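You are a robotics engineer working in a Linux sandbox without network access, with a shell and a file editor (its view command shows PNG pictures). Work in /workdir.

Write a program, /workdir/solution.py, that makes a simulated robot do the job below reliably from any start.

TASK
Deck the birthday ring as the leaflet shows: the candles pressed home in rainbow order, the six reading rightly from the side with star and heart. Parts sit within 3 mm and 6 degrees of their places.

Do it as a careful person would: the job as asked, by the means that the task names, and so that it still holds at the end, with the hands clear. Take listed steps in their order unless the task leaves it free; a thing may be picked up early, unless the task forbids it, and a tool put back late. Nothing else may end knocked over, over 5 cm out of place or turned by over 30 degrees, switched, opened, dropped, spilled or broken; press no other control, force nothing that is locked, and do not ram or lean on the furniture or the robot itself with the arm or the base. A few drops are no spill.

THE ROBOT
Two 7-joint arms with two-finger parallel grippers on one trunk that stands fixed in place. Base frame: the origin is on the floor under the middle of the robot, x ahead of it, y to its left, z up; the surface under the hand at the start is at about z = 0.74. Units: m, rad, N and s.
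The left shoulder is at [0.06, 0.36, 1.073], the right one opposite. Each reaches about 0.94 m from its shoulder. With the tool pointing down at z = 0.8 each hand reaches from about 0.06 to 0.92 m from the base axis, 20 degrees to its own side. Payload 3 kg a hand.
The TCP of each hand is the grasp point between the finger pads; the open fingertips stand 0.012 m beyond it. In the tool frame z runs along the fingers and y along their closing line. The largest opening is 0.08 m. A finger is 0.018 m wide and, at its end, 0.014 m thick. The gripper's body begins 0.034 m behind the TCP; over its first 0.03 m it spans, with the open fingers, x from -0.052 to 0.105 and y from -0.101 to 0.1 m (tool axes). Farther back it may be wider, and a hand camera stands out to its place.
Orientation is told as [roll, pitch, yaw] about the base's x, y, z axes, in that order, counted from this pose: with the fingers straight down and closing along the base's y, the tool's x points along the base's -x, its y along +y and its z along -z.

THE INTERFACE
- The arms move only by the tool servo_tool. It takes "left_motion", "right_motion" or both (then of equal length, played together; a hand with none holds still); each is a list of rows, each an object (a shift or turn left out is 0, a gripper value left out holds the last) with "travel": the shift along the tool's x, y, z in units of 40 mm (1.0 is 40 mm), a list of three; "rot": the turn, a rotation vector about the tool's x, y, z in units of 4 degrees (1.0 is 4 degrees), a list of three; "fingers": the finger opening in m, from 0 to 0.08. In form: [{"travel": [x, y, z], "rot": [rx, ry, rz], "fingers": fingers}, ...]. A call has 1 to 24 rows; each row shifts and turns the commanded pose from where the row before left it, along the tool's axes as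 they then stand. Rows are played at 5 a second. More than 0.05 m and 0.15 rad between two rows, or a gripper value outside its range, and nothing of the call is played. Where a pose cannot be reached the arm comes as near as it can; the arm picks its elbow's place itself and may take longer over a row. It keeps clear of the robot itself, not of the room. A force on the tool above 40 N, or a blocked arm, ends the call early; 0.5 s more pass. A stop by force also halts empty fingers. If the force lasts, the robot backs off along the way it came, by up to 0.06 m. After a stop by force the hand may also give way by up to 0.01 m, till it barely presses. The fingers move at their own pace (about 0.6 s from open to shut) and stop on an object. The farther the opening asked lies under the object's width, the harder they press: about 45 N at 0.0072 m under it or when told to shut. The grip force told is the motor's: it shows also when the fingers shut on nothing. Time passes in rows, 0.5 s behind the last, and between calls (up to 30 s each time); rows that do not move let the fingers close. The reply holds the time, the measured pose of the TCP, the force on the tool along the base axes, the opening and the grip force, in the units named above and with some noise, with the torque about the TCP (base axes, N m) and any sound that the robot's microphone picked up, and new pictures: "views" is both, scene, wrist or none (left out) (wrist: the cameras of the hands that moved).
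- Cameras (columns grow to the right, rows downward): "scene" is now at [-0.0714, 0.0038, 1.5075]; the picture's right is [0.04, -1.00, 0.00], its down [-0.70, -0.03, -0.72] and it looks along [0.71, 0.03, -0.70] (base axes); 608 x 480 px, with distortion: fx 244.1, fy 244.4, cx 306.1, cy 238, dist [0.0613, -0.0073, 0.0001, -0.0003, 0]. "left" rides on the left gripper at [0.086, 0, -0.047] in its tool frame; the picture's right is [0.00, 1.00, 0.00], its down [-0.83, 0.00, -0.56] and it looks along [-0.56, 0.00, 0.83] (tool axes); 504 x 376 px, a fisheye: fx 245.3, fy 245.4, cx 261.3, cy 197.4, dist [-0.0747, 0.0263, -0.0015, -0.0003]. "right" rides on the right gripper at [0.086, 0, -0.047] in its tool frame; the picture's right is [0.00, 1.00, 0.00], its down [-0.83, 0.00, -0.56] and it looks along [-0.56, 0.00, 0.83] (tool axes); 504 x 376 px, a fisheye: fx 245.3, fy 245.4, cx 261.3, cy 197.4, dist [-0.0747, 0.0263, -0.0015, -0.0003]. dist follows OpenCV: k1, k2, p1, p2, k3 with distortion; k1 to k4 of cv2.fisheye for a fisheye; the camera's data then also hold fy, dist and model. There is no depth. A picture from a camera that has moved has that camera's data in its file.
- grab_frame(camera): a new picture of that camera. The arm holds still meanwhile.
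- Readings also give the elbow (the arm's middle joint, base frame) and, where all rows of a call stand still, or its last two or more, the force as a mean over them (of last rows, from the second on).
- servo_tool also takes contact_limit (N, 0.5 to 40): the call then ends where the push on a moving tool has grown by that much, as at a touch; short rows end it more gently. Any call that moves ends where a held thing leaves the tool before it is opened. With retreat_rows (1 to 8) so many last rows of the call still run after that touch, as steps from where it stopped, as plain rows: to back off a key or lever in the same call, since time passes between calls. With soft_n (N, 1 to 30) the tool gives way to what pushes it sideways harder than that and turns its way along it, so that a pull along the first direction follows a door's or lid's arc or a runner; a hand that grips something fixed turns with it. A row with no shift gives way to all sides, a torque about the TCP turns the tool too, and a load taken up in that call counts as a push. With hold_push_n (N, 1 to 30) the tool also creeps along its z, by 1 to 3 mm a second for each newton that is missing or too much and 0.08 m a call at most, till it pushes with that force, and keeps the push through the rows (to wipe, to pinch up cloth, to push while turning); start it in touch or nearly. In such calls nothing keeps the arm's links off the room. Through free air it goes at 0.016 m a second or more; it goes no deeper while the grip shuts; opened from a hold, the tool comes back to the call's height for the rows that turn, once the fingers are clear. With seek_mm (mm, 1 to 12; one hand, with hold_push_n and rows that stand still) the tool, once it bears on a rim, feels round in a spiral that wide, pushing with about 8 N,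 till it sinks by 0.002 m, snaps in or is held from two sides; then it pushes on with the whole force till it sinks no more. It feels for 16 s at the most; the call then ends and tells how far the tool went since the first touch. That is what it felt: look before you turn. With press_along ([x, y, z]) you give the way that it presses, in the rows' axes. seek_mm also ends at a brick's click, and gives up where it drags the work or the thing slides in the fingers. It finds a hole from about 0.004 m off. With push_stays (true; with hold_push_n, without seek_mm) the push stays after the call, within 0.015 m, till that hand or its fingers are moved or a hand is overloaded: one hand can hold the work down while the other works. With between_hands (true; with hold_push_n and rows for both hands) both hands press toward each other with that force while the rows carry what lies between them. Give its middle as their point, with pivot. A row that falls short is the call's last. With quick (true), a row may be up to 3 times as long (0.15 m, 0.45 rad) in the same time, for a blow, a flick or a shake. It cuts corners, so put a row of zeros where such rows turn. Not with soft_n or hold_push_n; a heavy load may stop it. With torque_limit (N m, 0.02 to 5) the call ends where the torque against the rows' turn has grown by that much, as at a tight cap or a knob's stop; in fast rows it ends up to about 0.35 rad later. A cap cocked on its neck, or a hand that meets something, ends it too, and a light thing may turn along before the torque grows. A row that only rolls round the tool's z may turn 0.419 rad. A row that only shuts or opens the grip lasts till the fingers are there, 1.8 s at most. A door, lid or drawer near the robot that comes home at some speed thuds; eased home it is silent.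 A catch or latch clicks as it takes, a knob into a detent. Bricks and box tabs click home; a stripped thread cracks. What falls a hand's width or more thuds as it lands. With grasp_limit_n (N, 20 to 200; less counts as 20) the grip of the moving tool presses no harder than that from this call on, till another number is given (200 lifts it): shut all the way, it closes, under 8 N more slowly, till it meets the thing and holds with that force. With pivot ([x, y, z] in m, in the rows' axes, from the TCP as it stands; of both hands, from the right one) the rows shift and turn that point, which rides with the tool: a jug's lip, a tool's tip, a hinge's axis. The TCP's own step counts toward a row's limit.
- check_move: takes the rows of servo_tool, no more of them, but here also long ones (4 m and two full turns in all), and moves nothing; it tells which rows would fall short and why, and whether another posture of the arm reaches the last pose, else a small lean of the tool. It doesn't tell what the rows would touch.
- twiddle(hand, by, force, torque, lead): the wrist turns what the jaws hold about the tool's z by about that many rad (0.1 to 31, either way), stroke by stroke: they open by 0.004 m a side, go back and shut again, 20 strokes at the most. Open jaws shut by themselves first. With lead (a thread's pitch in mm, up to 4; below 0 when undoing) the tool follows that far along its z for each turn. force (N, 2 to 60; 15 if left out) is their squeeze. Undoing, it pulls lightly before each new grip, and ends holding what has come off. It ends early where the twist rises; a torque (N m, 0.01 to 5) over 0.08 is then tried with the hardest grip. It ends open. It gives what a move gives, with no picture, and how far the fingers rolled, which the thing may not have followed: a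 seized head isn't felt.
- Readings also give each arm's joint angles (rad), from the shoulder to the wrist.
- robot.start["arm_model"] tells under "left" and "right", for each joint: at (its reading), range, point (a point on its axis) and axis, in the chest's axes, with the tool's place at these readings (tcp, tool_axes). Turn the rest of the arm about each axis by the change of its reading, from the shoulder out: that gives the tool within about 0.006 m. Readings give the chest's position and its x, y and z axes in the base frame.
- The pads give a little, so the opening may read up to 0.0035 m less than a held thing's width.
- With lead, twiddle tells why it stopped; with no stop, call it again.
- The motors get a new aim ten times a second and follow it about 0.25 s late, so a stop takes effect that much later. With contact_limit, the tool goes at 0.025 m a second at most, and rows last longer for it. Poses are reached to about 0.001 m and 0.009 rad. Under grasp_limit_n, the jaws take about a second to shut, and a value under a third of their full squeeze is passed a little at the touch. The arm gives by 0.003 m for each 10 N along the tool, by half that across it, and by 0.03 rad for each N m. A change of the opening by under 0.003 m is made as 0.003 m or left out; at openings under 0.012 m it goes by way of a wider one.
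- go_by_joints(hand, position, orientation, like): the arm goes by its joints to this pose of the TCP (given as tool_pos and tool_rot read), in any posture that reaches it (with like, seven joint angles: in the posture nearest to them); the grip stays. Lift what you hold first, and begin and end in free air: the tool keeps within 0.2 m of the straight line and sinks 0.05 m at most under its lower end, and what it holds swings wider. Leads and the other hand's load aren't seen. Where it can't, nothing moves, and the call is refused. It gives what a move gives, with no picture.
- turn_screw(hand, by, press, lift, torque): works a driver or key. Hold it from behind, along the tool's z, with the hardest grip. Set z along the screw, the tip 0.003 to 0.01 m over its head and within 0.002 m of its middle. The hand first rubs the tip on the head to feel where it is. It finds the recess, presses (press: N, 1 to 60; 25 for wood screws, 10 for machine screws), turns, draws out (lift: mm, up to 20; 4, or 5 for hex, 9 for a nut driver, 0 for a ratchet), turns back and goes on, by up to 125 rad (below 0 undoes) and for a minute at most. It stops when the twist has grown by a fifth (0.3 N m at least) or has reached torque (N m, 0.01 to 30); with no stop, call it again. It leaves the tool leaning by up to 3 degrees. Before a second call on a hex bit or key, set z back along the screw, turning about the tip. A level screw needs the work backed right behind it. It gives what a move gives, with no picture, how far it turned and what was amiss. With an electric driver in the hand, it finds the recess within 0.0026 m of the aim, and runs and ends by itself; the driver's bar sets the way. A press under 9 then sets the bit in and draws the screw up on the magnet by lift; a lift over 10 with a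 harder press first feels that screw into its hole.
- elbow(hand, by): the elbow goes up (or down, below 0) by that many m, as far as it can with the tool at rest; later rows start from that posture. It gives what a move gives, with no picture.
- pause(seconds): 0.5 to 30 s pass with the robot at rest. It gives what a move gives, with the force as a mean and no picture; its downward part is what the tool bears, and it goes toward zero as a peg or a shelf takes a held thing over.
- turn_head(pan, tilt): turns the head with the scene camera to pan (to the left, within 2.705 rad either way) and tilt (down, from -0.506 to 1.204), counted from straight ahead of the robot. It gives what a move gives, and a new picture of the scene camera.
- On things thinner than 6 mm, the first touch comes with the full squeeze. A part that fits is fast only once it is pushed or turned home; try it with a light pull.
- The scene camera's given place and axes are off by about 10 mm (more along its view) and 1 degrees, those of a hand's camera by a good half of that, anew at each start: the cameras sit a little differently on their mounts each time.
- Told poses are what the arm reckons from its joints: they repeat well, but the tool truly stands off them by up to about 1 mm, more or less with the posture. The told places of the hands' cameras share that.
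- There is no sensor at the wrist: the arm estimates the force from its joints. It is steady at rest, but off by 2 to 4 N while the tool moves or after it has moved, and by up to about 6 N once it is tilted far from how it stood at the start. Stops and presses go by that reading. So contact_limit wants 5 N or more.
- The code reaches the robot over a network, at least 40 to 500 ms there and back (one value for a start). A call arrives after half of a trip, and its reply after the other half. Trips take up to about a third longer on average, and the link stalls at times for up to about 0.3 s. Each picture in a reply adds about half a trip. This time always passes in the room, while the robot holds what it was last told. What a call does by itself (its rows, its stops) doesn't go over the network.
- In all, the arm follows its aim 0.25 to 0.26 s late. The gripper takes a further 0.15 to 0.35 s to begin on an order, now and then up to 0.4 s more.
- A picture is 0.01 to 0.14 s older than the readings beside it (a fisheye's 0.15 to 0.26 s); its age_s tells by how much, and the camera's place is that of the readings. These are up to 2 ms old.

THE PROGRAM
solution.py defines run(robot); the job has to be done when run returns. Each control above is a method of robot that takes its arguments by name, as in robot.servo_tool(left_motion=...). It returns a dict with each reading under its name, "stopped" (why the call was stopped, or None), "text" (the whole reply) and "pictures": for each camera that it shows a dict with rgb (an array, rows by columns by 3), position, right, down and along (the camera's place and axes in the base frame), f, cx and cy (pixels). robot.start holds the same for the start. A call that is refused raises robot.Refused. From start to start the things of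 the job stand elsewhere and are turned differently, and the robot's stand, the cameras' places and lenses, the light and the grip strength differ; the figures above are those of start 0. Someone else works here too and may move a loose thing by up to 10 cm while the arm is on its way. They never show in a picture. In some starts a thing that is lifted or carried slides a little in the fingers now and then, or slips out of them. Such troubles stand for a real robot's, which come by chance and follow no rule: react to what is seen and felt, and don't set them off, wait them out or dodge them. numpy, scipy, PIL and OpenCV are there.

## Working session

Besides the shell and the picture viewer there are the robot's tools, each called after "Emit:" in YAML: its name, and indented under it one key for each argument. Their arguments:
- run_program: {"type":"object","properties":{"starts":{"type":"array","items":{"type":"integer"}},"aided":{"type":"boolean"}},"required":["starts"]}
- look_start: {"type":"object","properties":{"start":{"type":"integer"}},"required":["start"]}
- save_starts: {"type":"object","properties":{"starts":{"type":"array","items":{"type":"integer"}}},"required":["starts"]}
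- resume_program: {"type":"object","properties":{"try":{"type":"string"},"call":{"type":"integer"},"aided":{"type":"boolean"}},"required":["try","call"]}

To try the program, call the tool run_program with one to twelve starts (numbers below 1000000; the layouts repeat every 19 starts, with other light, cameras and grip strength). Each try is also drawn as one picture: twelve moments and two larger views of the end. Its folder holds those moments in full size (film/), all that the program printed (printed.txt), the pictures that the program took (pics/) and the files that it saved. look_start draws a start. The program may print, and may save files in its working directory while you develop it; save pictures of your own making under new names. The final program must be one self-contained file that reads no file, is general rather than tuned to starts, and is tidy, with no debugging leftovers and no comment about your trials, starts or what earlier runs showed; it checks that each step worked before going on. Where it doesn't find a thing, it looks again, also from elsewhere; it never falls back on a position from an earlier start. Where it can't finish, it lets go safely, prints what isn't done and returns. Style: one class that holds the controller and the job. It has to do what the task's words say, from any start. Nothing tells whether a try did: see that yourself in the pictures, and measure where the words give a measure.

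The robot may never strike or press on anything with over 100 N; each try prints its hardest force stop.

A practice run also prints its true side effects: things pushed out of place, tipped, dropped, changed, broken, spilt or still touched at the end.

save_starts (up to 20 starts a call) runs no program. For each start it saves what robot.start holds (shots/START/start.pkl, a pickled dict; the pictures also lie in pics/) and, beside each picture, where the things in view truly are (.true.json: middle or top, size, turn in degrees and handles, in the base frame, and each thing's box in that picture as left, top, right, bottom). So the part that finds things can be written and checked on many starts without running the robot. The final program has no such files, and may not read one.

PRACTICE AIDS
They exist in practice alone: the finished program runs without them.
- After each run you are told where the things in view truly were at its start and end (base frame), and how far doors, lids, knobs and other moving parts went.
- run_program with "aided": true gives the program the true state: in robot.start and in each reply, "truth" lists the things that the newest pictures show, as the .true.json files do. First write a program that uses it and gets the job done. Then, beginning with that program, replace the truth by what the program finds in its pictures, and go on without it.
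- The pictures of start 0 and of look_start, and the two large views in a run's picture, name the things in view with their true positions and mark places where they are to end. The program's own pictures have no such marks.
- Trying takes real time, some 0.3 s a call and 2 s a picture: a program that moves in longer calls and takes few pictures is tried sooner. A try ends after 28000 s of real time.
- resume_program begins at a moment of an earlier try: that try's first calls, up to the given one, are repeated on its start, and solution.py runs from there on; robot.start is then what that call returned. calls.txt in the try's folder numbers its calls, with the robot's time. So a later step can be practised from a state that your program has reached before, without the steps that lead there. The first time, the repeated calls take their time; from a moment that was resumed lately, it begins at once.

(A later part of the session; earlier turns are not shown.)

View /workdir/v/all.png

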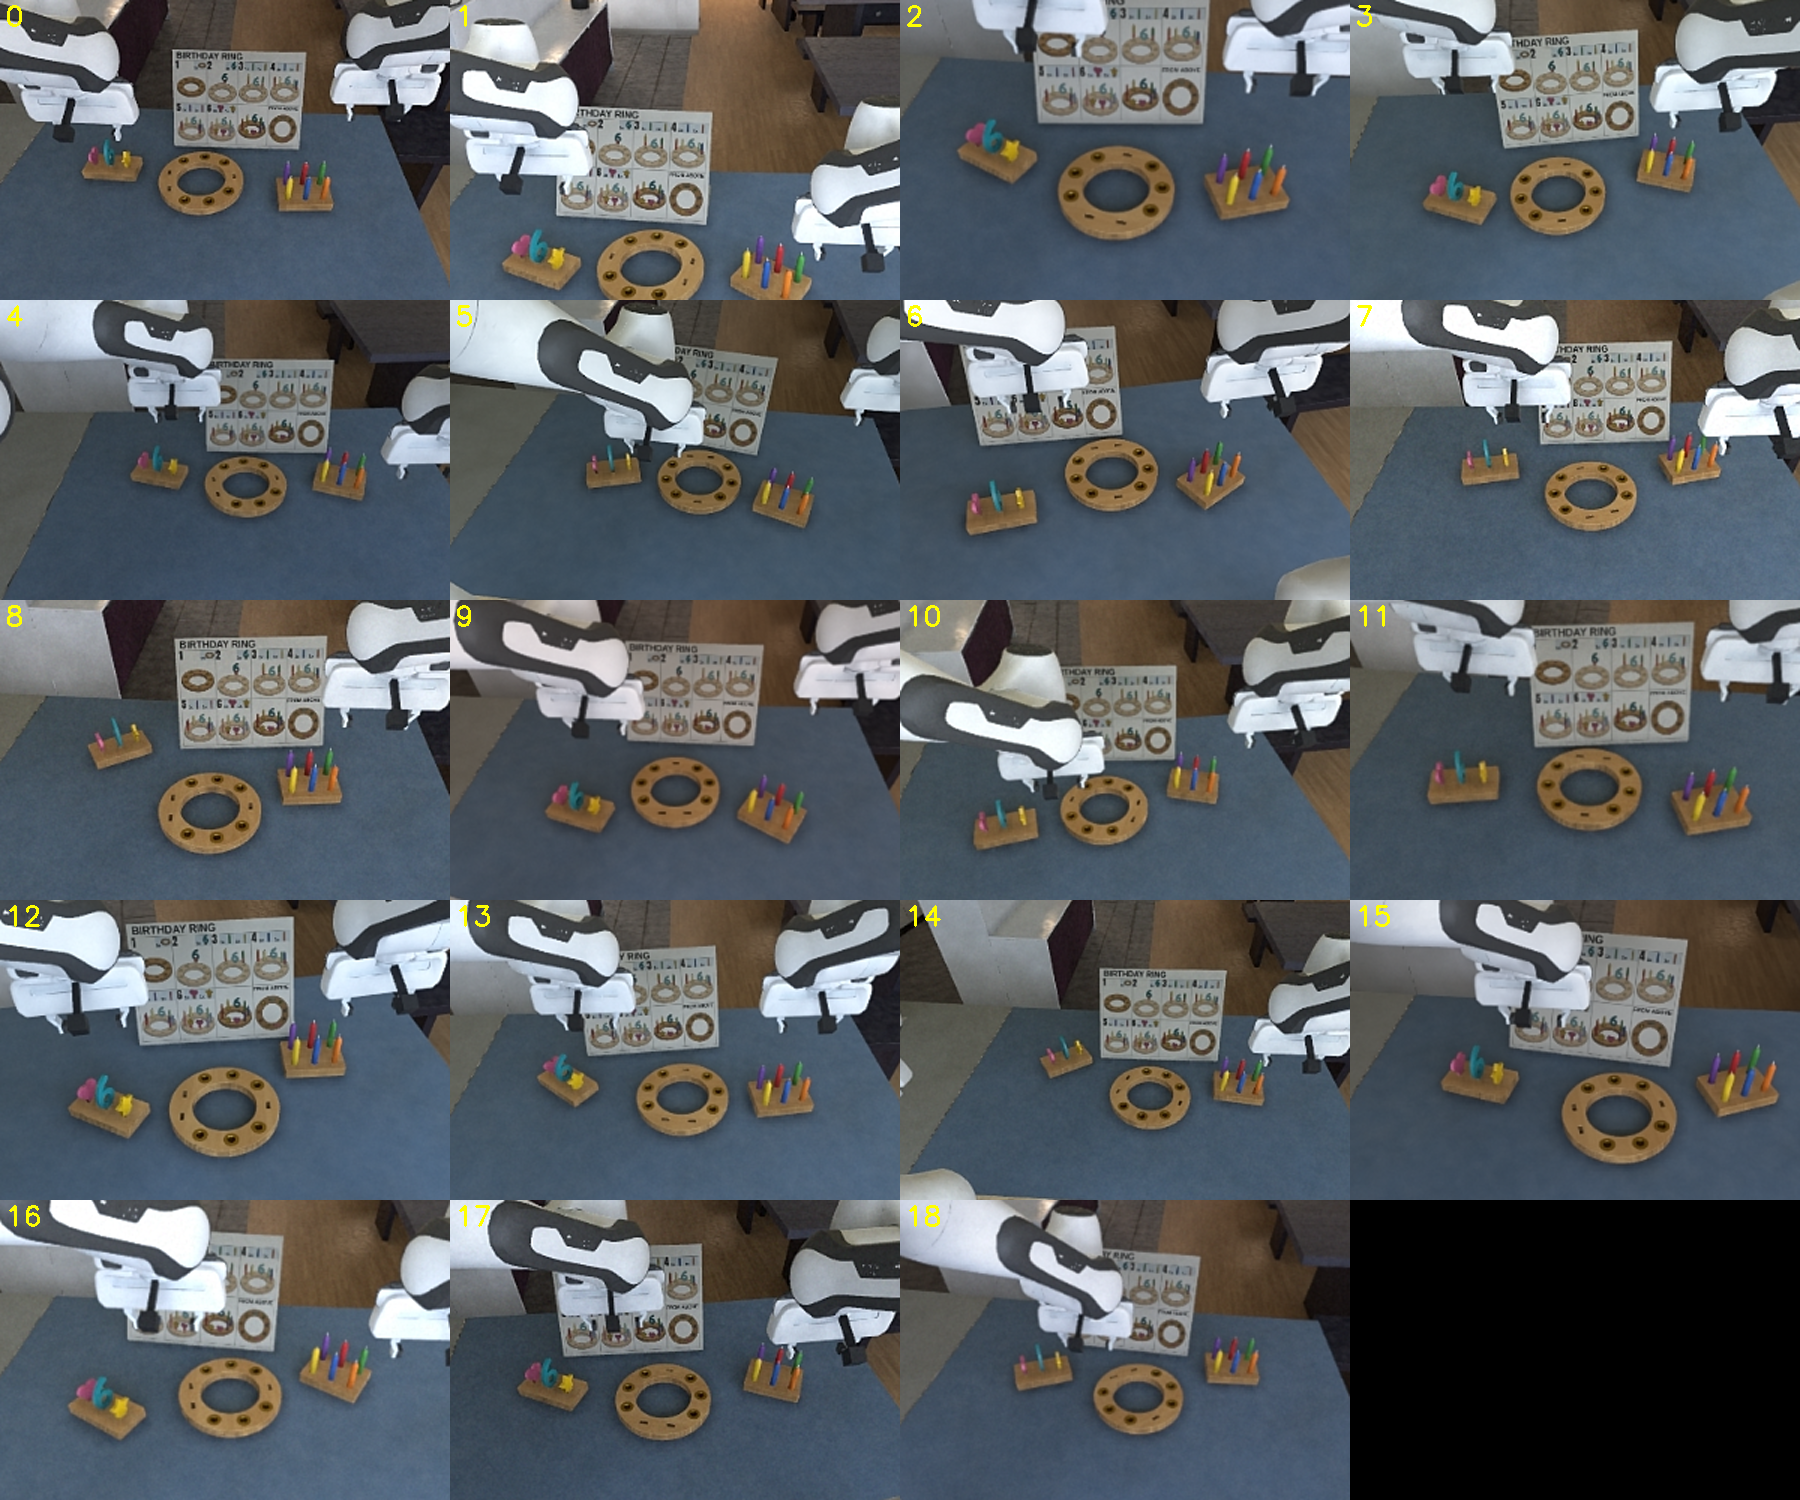

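View /workdir/v/a.png

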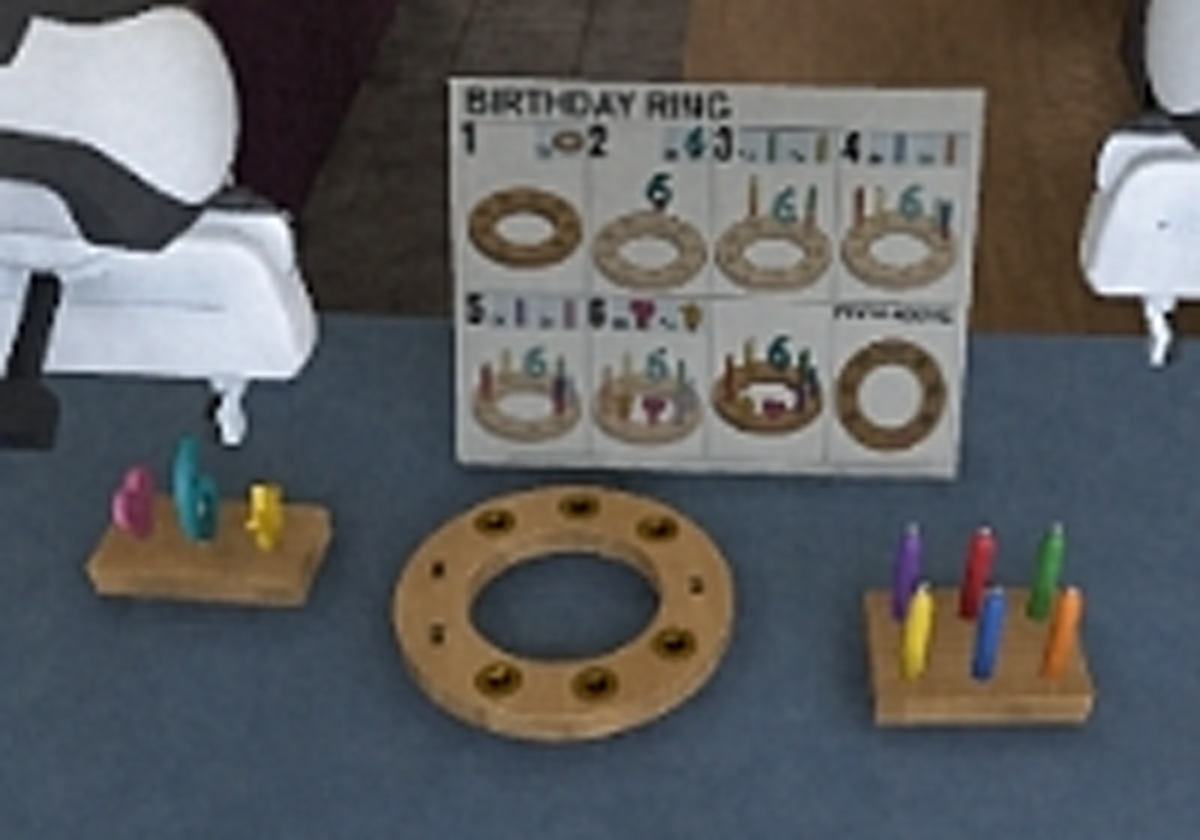

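Emit:
look_start:
  start: 2

```text
clock: 0.0
left_tool_pos: [0.5719, 0.206, 1.0853]
left_tool_rot: [0.0, 0.0, 0.0]
left_wrist_force: [0.0, 0.0, 0.0]
left_wrist_torque: [0.0, 0.0, 0.0]
left_width: 0.0799
left_gripper_force: 0.0
left_joint angles: [0.206, -0.051, 0.086, 2.091, 0.005, 1.101, 0.29]
left_elbow: [0.1241, 0.3398, 1.393]
right_tool_pos: [0.5525, -0.1813, 1.0471]
right_tool_rot: [0.0, 0.0, 0.0]
right_wrist_force: [0.0, 0.0, 0.0]
right_wrist_torque: [0.0, 0.0, 0.0]
right_width: 0.0799
right_gripper_force: 0.0
right_joint angles: [0.264, -0.044, 0.084, 2.185, 0.003, 1.0, 0.344]
right_elbow: [0.1238, -0.336, 1.3921]
chest position: [-0.0, -0.0001, 1.0729]
chest axes: [[1.0, 0.0, 0.0], [0.0, 1.0, 0.0], [0.0, 0.0, 1.0]]
head pan, tilt: [0.082, 0.84]
pictures: runs/002_start2/pics/000_scene.png, runs/002_start2/pics/000_right.png, runs/002_start2/pics/000_left.png
```

View /workdir/runs/002_start2/pics/000_scene.png

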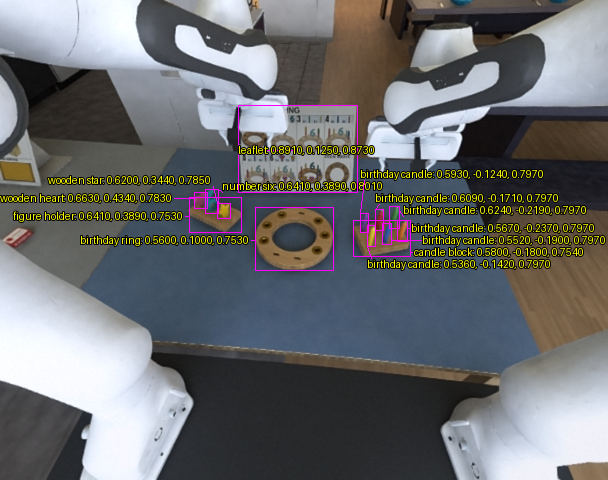

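```bash
cd /workdir; python3 -c "
import cv2, numpy as np
ims=[]
for i in [2,3,6,13]:
  for c in ['left','right']:
    im=cv2.imread(f'shots/{i}/pics/000_{c}.png')
    cv2.putText(im,str(i),(5,25),0,0.9,(0,255,255),2)
    ims.append(im)
cv2.imwrite('v/a.png',np.vstack([np.hstack(ims[r*4:r*4+4]) for r in range(2)]))
import pickle
for i in range(19):
    s=pickle.load(open(f'shots/{i}/start.pkl','rb'))
    for c in ['left','right']:
        p=s['pictures'][c]; print(i,c,p['rgb'].shape,p['f'],p['cx'],p['cy'],p['dist'],p['model'],p['position']-s[c+'_tool_pos'],p['along'])
"
```

```text
0 left (376, 504, 3) 245.3 261.3 197.4 [-0.0747  0.0263 -0.0015 -0.0003] fisheye [-0.0856  0.0006  0.0468] [ 0.561  -0.001  -0.8278]
0 right (376, 504, 3) 245.3 261.3 197.4 [-0.0747  0.0263 -0.0015 -0.0003] fisheye [-8.57e-02  1.00e-04  4.85e-02] [ 5.607e-01 -8.000e-04 -8.280e-01]
1 left (376, 504, 3) 245.3 261.3 197.4 [-0.0747  0.0263 -0.0015 -0.0003] fisheye [-0.0857 -0.0003  0.0468] [ 0.5625 -0.0015 -0.8268]
1 right (376, 504, 3) 245.3 261.3 197.4 [-0.0747  0.0263 -0.0015 -0.0003] fisheye [-0.0859 -0.0002  0.0479] [ 0.5621 -0.0022 -0.8271]
2 left (376, 504, 3) 245.3 261.3 197.4 [-0.0747  0.0263 -0.0015 -0.0003] fisheye [-0.0847  0.0002  0.0447] [ 0.5624  0.001  -0.8269]
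2 right (376, 504, 3) 245.3 261.3 197.4 [-0.0747  0.0263 -0.0015 -0.0003] fisheye [-0.0855  0.0004  0.0479] [ 5.619e-01  7.000e-04 -8.272e-01]
3 left (376, 504, 3) 245.3 261.3 197.4 [-0.0747  0.0263 -0.0015 -0.0003] fisheye [-0.0857 -0.0002  0.0468] [ 5.627e-01  7.000e-04 -8.267e-01]
3 right (376, 504, 3) 245.3 261.3 197.4 [-0.0747  0.0263 -0.0015 -0.0003] fisheye [-0.0859  0.0001  0.0483] [ 5.626e-01  5.000e-04 -8.267e-01]
4 left (376, 504, 3) 245.3 261.3 197.4 [-0.0747  0.0263 -0.0015 -0.0003] fisheye [-0.0856  0.0002  0.047 ] [ 0.5614  0.0023 -0.8276]
4 right (376, 504, 3) 245.3 261.3 197.4 [-0.0747  0.0263 -0.0015 -0.0003] fisheye [-0.0854  0.      0.048 ] [ 0.5625  0.0019 -0.8268]
5 left (376, 504, 3) 245.3 261.3 197.4 [-0.0747  0.0263 -0.0015 -0.0003] fisheye [-0.0858  0.0004  0.047 ] [ 0.563  -0.002  -0.8265]
5 right (376, 504, 3) 245.3 261.3 197.4 [-0.0747  0.0263 -0.0015 -0.0003] fisheye [-8.58e-02  1.00e-04  4.81e-02] [ 0.5625 -0.0015 -0.8268]
6 left (376, 504, 3) 245.3 261.3 197.4 [-0.0747  0.0263 -0.0015 -0.0003] fisheye [-0.0864  0.0005  0.0466] [ 5.614e-01  4.000e-04 -8.276e-01]
6 right (376, 504, 3) 245.3 261.3 197.4 [-0.0747  0.0263 -0.0015 -0.0003] fisheye [-0.0859  0.0001  0.0479] [ 5.626e-01  8.000e-04 -8.267e-01]
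7 left (376, 504, 3) 245.3 261.3 197.4 [-0.0747  0.0263 -0.0015 -0.0003] fisheye [-0.0853  0.0002  0.0468] [ 0.5634  0.0013 -0.8262]
7 right (376, 504, 3) 245.3 261.3 197.4 [-0.0747  0.0263 -0.0015 -0.0003] fisheye [-0.0854  0.      0.0485] [ 0.5628  0.0014 -0.8266]
8 left (376, 504, 3) 245.3 261.3 197.4 [-0.0747  0.0263 -0.0015 -0.0003] fisheye [-0.0863  0.0002  0.0471] [ 0.56   -0.0018 -0.8285]
8 right (376, 504, 3) 245.3 261.3 197.4 [-0.0747  0.0263 -0.0015 -0.0003] fisheye [-0.0857  0.0003  0.0484] [ 0.5625 -0.0013 -0.8268]
9 left (376, 504, 3) 245.3 261.3 197.4 [-0.0747  0.0263 -0.0015 -0.0003] fisheye [-0.0871 -0.0003  0.0456] [ 5.630e-01 -2.000e-04 -8.264e-01]
9 right (376, 504, 3) 245.3 261.3 197.4 [-0.0747  0.0263 -0.0015 -0.0003] fisheye [-8.67e-02 -1.00e-04  4.87e-02] [ 5.635e-01 -2.000e-04 -8.262e-01]
10 left (376, 504, 3) 245.3 261.3 197.4 [-0.0747  0.0263 -0.0015 -0.0003] fisheye [-0.0862  0.0002  0.0467] [ 0.5621 -0.0011 -0.8271]
10 right (376, 504, 3) 245.3 261.3 197.4 [-0.0747  0.0263 -0.0015 -0.0003] fisheye [-8.59e-02  1.00e-04  4.87e-02] [ 0.5626 -0.0009 -0.8268]
11 left (376, 504, 3) 245.3 261.3 197.4 [-0.0747  0.0263 -0.0015 -0.0003] fisheye [-0.085  0.     0.047] [ 5.613e-01  8.000e-04 -8.276e-01]
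11 right (376, 504, 3) 245.3 261.3 197.4 [-0.0747  0.0263 -0.0015 -0.0003] fisheye [-8.67e-02  1.00e-04  4.78e-02] [ 0.5612 -0.0019 -0.8277]
12 left (376, 504, 3) 245.3 261.3 197.4 [-0.0747  0.0263 -0.0015 -0.0003] fisheye [-0.0861 -0.0003  0.0469] [ 0.5621  0.0012 -0.8271]
12 right (376, 504, 3) 245.3 261.3 197.4 [-0.0747  0.0263 -0.0015 -0.0003] fisheye [-8.60e-02  1.00e-04  4.82e-02] [ 0.5631  0.0011 -0.8264]
13 left (376, 504, 3) 245.3 261.3 197.4 [-0.0747  0.0263 -0.0015 -0.0003] fisheye [-0.0862  0.0001  0.0467] [ 0.5628  0.0014 -0.8266]
13 right (376, 504, 3) 245.3 261.3 197.4 [-0.0747  0.0263 -0.0015 -0.0003] fisheye [-0.0855  0.0003  0.0488] [ 0.5628  0.001  -0.8266]
14 left (376, 504, 3) 245.3 261.3 197.4 [-0.0747  0.0263 -0.0015 -0.0003] fisheye [-0.0856  0.0004  0.0466] [ 5.623e-01  7.000e-04 -8.269e-01]
14 right (376, 504, 3) 245.3 261.3 197.4 [-0.0747  0.0263 -0.0015 -0.0003] fisheye [-0.0857 -0.0003  0.0481] [ 5.620e-01  3.000e-04 -8.271e-01]
15 left (376, 504, 3) 245.3 261.3 197.4 [-0.0747  0.0263 -0.0015 -0.0003] fisheye [-0.086   0.0004  0.0466] [ 0.5631 -0.0011 -0.8264]
15 right (376, 504, 3) 245.3 261.3 197.4 [-0.0747  0.0263 -0.0015 -0.0003] fisheye [-0.0854  0.0005  0.0485] [ 5.635e-01  7.000e-04 -8.261e-01]
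16 left (376, 504, 3) 245.3 261.3 197.4 [-0.0747  0.0263 -0.0015 -0.0003] fisheye [-0.0853  0.0004  0.0469] [ 0.5636 -0.0011 -0.8261]
16 right (376, 504, 3) 245.3 261.3 197.4 [-0.0747  0.0263 -0.0015 -0.0003] fisheye [-0.0856 -0.0005  0.048 ] [ 5.632e-01  2.000e-04 -8.263e-01]
17 left (376, 504, 3) 245.3 261.3 197.4 [-0.0747  0.0263 -0.0015 -0.0003] fisheye [-0.0856 -0.0002  0.0469] [ 0.563   0.0009 -0.8264]
17 right (376, 504, 3) 245.3 261.3 197.4 [-0.0747  0.0263 -0.0015 -0.0003] fisheye [-0.0855 -0.0002  0.0487] [ 0.5594  0.0017 -0.8289]
18 left (376, 504, 3) 245.3 261.3 197.4 [-0.0747  0.0263 -0.0015 -0.0003] fisheye [-8.62e-02  1.00e-04  4.69e-02] [ 5.631e-01  2.000e-04 -8.264e-01]
18 right (376, 504, 3) 245.3 261.3 197.4 [-0.0747  0.0263 -0.0015 -0.0003] fisheye [-0.0857  0.0004  0.0483] [ 5.633e-01 -8.000e-04 -8.263e-01]
```

View /workdir/v/a.png

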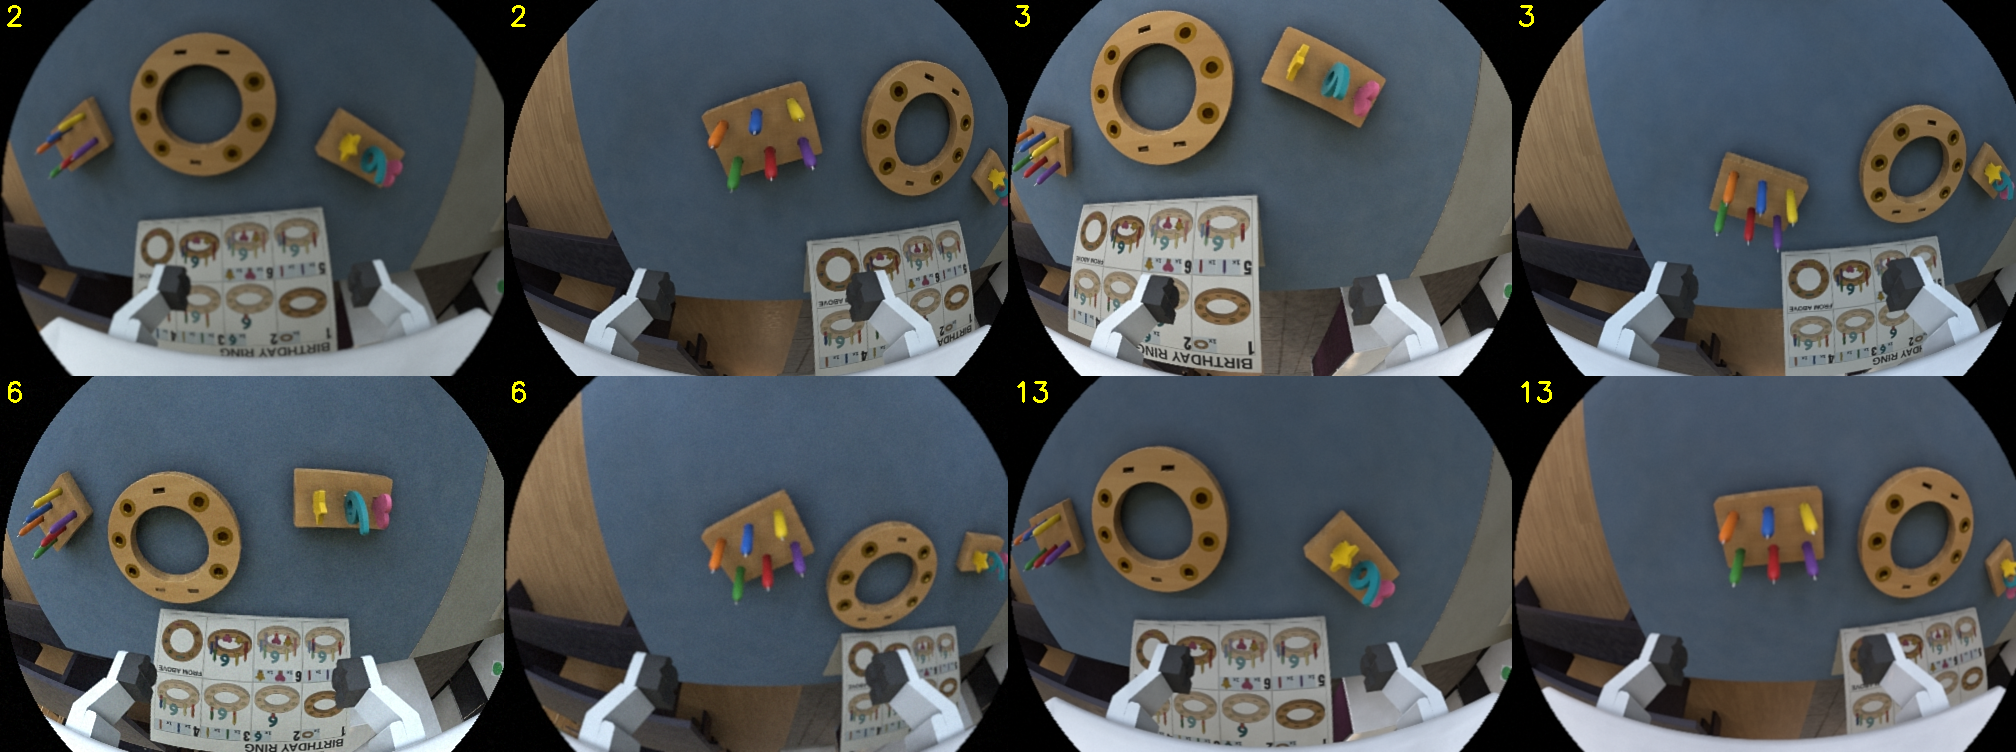

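```bash
cd /workdir; mkdir -p dev; cat > dev/base.py <<'EOF'
import pickle
import numpy as np, cv2
from scipy.spatial.transform import Rotation as Rot
DOWN = np.diag([-1.0, 1.0, -1.0])
def pose_rot(roll=0., pitch=0., yaw=0.):
    return Rot.from_euler('xyz', [roll, pitch, yaw]).as_matrix() @ DOWN
class Base:
    def __init__(s, robot):
        s.r = robot; s.last = robot.start; s.log=[]
    def pose(s, h):
        return np.array(s.last[h+'_tool_pos']), pose_rot(*s.last[h+'_tool_rot'])
    def rows(s, p0, R0, p1, R1, step=0.04, turn=0.13, fingers=None):
        rv = Rot.from_matrix(R0.T @ R1).as_rotvec()
        n = int(max(1, np.ceil(np.linalg.norm(p1-p0)/step), np.ceil(np.linalg.norm(rv)/turn)))
        out=[]; R=R0
        for i in range(n):
            row={'travel': (R.T@(p1-p0)/n/0.04).tolist(), 'rot': (np.degrees(rv)/n/4).tolist()}
            if fingers is not None: row['fingers']=fingers
            out.append(row); R = R@Rot.from_rotvec(rv/n).as_matrix()
        return out
    def servo(s,h,rows,**kw):
        for i in range(0,len(rows),24):
            s.last = s.r.servo_tool(**{h+'_motion':rows[i:i+24]}, **kw)
            if s.last['stopped']: print('STOP', s.last['stopped']); break
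        return s.last
    def move(s,h,p,R=None,step=0.04,fingers=None,**kw):
        p0,R0=s.pose(h)
        if R is None: R=R0
        s.servo(h,s.rows(p0,R0,np.array(p,float),R,step=step,fingers=fingers),**kw)
        p1,R1=s.pose(h)
        print(h,'err',np.round((p1-p)*1000,1),np.round(np.degrees(Rot.from_matrix(R1@R.T).as_rotvec()),2),'F',s.last[h+'_wrist_force'],'w',s.last[h+'_width'],'t',s.last['clock'])
    def snap(s,c,tag=''):
        r=s.r.grab_frame(camera=c)
        s.log.append((tag,c,dict(r),dict((k,v) for k,v in s.last.items() if k!='pictures')))
        return r
    def dump(s):
        pickle.dump(s.log,open('log.pkl','wb'))
    def cam_to(s,h,c,tilt,yaw=0.,**kw):
        # camera at c, looking tilt rad from straight down toward yaw
        R=pose_rot(0,-(tilt-np.radians(34.2)),yaw)
        s.move(h,np.array(c)-R@np.array([0.086,0,-0.047]),R,**kw)
EOF
cat dev/base.py > solution.py; cat >> solution.py <<'EOF'
def run(robot):
    b=Base(robot)
    print(robot.start.keys())
    print(robot.start.get('truth'))
    L=np.array([0.891,0.125]); a=np.radians(5)
    f=np.array([np.cos(a),np.sin(a),0]); l=np.array([-np.sin(a),np.cos(a),0])
    n=-f*np.cos(np.radians(20))+np.array([0,0,np.sin(np.radians(20))])
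    up=f*np.sin(np.radians(20))+np.array([0,0,np.cos(np.radians(20))])
    mid=np.array([0.891,0.125,0.873])-f*0.048
    b.move('right',[0.45,-0.35,1.05])
    b.cam_to('left',mid+n*0.28,np.radians(75),a)
    r=b.snap('left','all'); print(r.keys(), r['text'])
    for v in (0.05,-0.03):
        for u in (0.15,0.05,-0.05,-0.15):
            b.cam_to('left',mid+n*0.135+up*v+l*u,np.radians(70 if v>0 else 58),a)
            b.snap('left','leaf')
    b.move('left',[0.6,0.1,1.0])
    b.cam_to('left',[0.56,0.1,1.0],np.radians(10))
    b.snap('left','ring')
    b.cam_to('left',[0.56,0.1,0.92],np.radians(10))
    b.snap('left','ring')
    b.cam_to('left',[0.56,0.1,1.0],np.radians(34))
    b.cam_to('left',[0.56,0.389,1.0],np.radians(34),np.radians(-26))
    b.snap('left','fig')
    b.cam_to('left',[0.56,0.42,0.93],np.radians(34),np.radians(-26))
    b.snap('left','fig')
    b.cam_to('left',[0.56,0.25,0.97],np.radians(45),np.radians(64))
    b.snap('left','fig')
    b.cam_to('left',[0.641-0.438*0.17,0.389-0.9*0.17,0.89],np.radians(60),np.radians(64))
    b.snap('left','fig')
    b.cam_to('right',[0.46,-0.2,1.0],np.radians(34))
    b.snap('right','cand')
    b.cam_to('right',[0.42,-0.22,0.88],np.radians(55),np.radians(18))
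    b.snap('right','cand')
    b.dump()
EOF
```

```text
(no output)
```

Emit:
run_program:
  starts: [2]
  aided: true

```text
start 2: the program ran to its end; ended at 39 s after 37 calls; force stops 0; side effects: none; picture: runs/003_start2/film.png
truly, at the start (base frame, m): birthday ring middle [0.56, 0.1, 0.753], turned -98.0 degrees; number six middle [0.641, 0.389, 0.801], turned -26.0 degrees; wooden star middle [0.62, 0.344, 0.785], turned -26.0 degrees; wooden heart middle [0.663, 0.434, 0.783], turned -26.0 degrees; birthday candle middle [0.609, -0.171, 0.797], turned -72.0 degrees; birthday candle middle [0.567, -0.237, 0.797], turned -72.0 degrees; birthday candle middle [0.536, -0.142, 0.797], turned -72.0 degrees; birthday candle middle [0.624, -0.219, 0.797], turned -72.0 degrees; birthday candle middle [0.552, -0.19, 0.797], turned -72.0 degrees; birthday candle middle [0.593, -0.124, 0.797], turned -72.0 degrees; candle block middle [0.58, -0.18, 0.754], turned -72.0 degrees; figure holder middle [0.641, 0.389, 0.753], turned -116.0 degrees; leaflet middle [0.891, 0.125, 0.873], turned -85.0 degrees
truly, at the end (base frame, m): birthday ring middle [0.56, 0.1, 0.753], turned -98.0 degrees; number six middle [0.641, 0.389, 0.801], turned -26.0 degrees; wooden star middle [0.62, 0.344, 0.785], turned -26.0 degrees; wooden heart middle [0.663, 0.434, 0.783], turned -26.0 degrees; birthday candle middle [0.609, -0.171, 0.797], turned -72.0 degrees; birthday candle middle [0.567, -0.237, 0.797], turned -72.0 degrees; birthday candle middle [0.536, -0.142, 0.797], turned -72.0 degrees; birthday candle middle [0.624, -0.219, 0.797], turned -72.0 degrees; birthday candle middle [0.552, -0.19, 0.797], turned -72.0 degrees; birthday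 candle middle [0.593, -0.124, 0.797], turned -72.0 degrees; candle block middle [0.58, -0.18, 0.754], turned -72.0 degrees; figure holder middle [0.641, 0.389, 0.753], turned -116.0 degrees; leaflet middle [0.891, 0.125, 0.873], turned -85.0 degrees
e', 'centre': [0.624, -0.219, 0.797], 'size': [0.015, 0.015, 0.095], 'yaw': -72.0, 'tilt': 0, 'foot_top_z': [0.75, 0.845]}, {'name': 'birthday candle', 'centre': [0.552, -0.19, 0.797], 'size': [0.015, 0.015, 0.095], 'yaw': -72.0, 'tilt': 0, 'foot_top_z': [0.75, 0.845]}, {'name': 'birthday candle', 'centre': [0.593, -0.124, 0.797], 'size': [0.015, 0.015, 0.095], 'yaw': -72.0, 'tilt': 0, 'foot_top_z': [0.75, 0.845]}, {'name': 'candle block', 'centre': [0.58, -0.18, 0.754], 'size': [0.15, 0.11, 0.028], 'yaw': -72.0, 'tilt': 0, 'foot_top_z': [0.74, 0.768]}, {'name': 'figure holder', 'centre': [0.641, 0.389, 0.753], 'size': [0.16, 0.09, 0.026], 'yaw': -116.0, 'tilt': 0, 'foot_top_z': [0.74, 0.766]}, {'name': 'leaflet', 'centre': [0.891, 0.125, 0.873], 'size': [0.42, 0.193, 0.265], 'yaw': -85.0, 'tilt': 0, 'foot_top_z': [0.74, 1.005]}]
right err [0.3 0.8 0.2] [0. 0. 0.] F [-0.7, 1.7, -0.2] w 0.0799 t 2.3
left err [-0.5 -0.   0.5] [0.09 0.01 0.06] F [-0.1, 0.7, 1.3] w 0.0799 t 4.1
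dict_keys(['stopped', 'text', 'taken', 'truth', 'pictures']) taken
left err [ 0.5  0.1 -0.4] [-0.24  0.08  0.05] F [0.3, -1.2, 1.2] w 0.0799 t 6.1
left err [-0.1 -0.   0.1] [ 0.09 -0.   -0.18] F [0.3, 0.0, 1.7] w 0.0799 t 7.7
left err [ 0.2  1.  -0.1] [ 0.08  0.11 -0.01] F [1.3, 1.3, 0.8] w 0.0799 t 9.0
left err [-0.2  0.   0.1] [ 0.11 -0.17  0.4 ] F [-0.1, -0.5, 1.9] w 0.0799 t 10.3
left err [ 1.  -2.1 -0.9] [-0.09 -0.22 -0.35] F [-0.1, 0.3, 1.3] w 0.0799 t 13.4
left err [0.4 2.4 0.1] [-0.2  -0.11  0.12] F [0.8, 0.2, 2.8] w 0.0799 t 15.4
left err [-0.3 -0.6 -0.4] [ 0.33  0.45 -0.26] F [0.8, 1.2, 1.1] w 0.0799 t 16.9
left err [0.9 0.2 0.1] [-0.24 -0.23  0.27] F [-0.1, -0.9, 1.6] w 0.0799 t 18.4
left err [-0.2 -0.9  0.4] [ 0.1   0.01 -0.01] F [0.5, 0.3, 2.2] w 0.0799 t 21.4
left err [ 0.2 -0.6  1.1] [-0.16 -0.19 -0.27] F [-0.8, 1.4, 2.2] w 0.0799 t 23.4
left err [-0.4  0.8 -1.2] [-0.1  -0.02  0.33] F [0.3, 0.6, -0.3] w 0.0799 t 24.7
left err [ 1.1 -0.1 -0.3] [-0.    0.2   0.11] F [-0.6, 1.4, -1.8] w 0.0799 t 26.2
left err [ 0.8 -0.3  2.1] [ 0.09 -0.08 -0.41] F [-0.2, 1.4, 1.3] w 0.0799 t 28.2
left err [-0.4  0.   0.1] [ 0.24 -0.02  0.22] F [0.2, 1.0, 2.5] w 0.0799 t 29.2
left err [ 0.5 -0.1 -1. ] [0.15 0.24 0.17] F [-0.7, 0.7, -0.1] w 0.0799 t 32.5
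left err [-0.  -0.1  1.2] [-0.34 -0.41  0.04] F [0.3, -1.4, 0.5] w 0.0799 t 33.8
right err [-0.5 -1.8  0.2] [ 0.  -0.2  0. ] F [-0.6, -1.0, -0.8] w 0.0799 t 36.4
right err [-1.   1.3 -0.9] [-0.04  0.11  0.22] F [1.1, 1.3, 0.3] w 0.0799 t 38.9
```

```bash
cd /workdir; ls runs/003_start2 runs/003_start2/*/; cat runs/003_start2/calls.txt | head -8 | cut -c1-300; python3 -c "
import cv2, numpy as np, pickle
L=pickle.load(open('runs/003_start2/log.pkl','rb'))
ims=[cv2.cvtColor(l[2]['pictures'][l[1]]['rgb'],cv2.COLOR_RGB2BGR)[::-1,::-1] for l in L]
print(len(ims))
cv2.imwrite('v/a.png',cv2.resize(ims[0],None,fx=3,fy=3,interpolation=cv2.INTER_CUBIC))
cv2.imwrite('v/b.png',np.vstack([np.hstack(ims[1+r*4:5+r*4]) for r in range(4)]))
print(L[1][3]['text'])
"
```

```text
runs/003_start2:
calls.txt
film
film.png
log.pkl
pics
printed.txt
solution.py

runs/003_start2/film/:
00_0s.png
01_6s.png
02_6s.png
03_13s.png
04_18s.png
05_18s.png
06_23s.png
07_23s.png
08_29s.png
09_36s.png
10_36s.png
11_39s.png

runs/003_start2/pics/:
000_left.json
000_left.png
000_right.json
000_right.png
000_scene.json
000_scene.png
003_left.json
003_left.png
006_left.json
006_left.png
008_left.json
008_left.png
010_left.json
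010_left.png
012_left.json
012_left.png
015_left.json
015_left.png
017_left.json
017_left.png
019_left.json
019_left.png
022_left.json
022_left.png
026_left.json
026_left.png
028_left.json
028_left.png
031_left.json
031_left.png
034_left.json
034_left.png
036_left.json
036_left.png
038_left.json
038_left.png
041_right.json
041_right.png
043_right.json
043_right.png
1 2.3 s servo_tool
2 4.1 s servo_tool
3 4.3 s grab_frame
4 6.1 s servo_tool
5 6.2 s grab_frame
6 7.7 s servo_tool
7 7.8 s grab_frame
8 9.0 s servo_tool
17
clock: 6.1
left_tool_pos: [0.8181, 0.2693, 0.9779]
left_tool_rot: [-0.005, -0.623, 0.091]
left_wrist_force: [0.3, -1.2, 1.2]
left_wrist_torque: [-0.01, 0.13, -0.07]
left_width: 0.0799
left_gripper_force: 0.0
left_joint angles: [-0.033, 0.562, 0.143, 1.731, -0.621, 0.281, 0.705]
left_elbow: [0.298, 0.3559, 1.297]
right_tool_pos: [0.451, -0.3491, 1.0504]
right_tool_rot: [0.0, 0.0, 0.0]
right_wrist_force: [0.0, 2.1, -1.0]
right_wrist_torque: [-0.16, 0.05, 0.18]
right_width: 0.0799
right_gripper_force: 0.1
right_joint angles: [0.122, -0.459, -0.091, 2.592, -0.047, 1.007, 0.066]
right_elbow: [-0.0048, -0.375, 1.3929]
left joints allow a turn about the tool's z of: [4.538, -2.443]
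chest position: [-0.0, -0.0002, 1.0729]
chest axes: [[1.0, 0.0001, 0.0], [-0.0001, 1.0, 0.0001], [0.0, -0.0001, 1.0]]
head pan, tilt: [0.082, 0.84]
```

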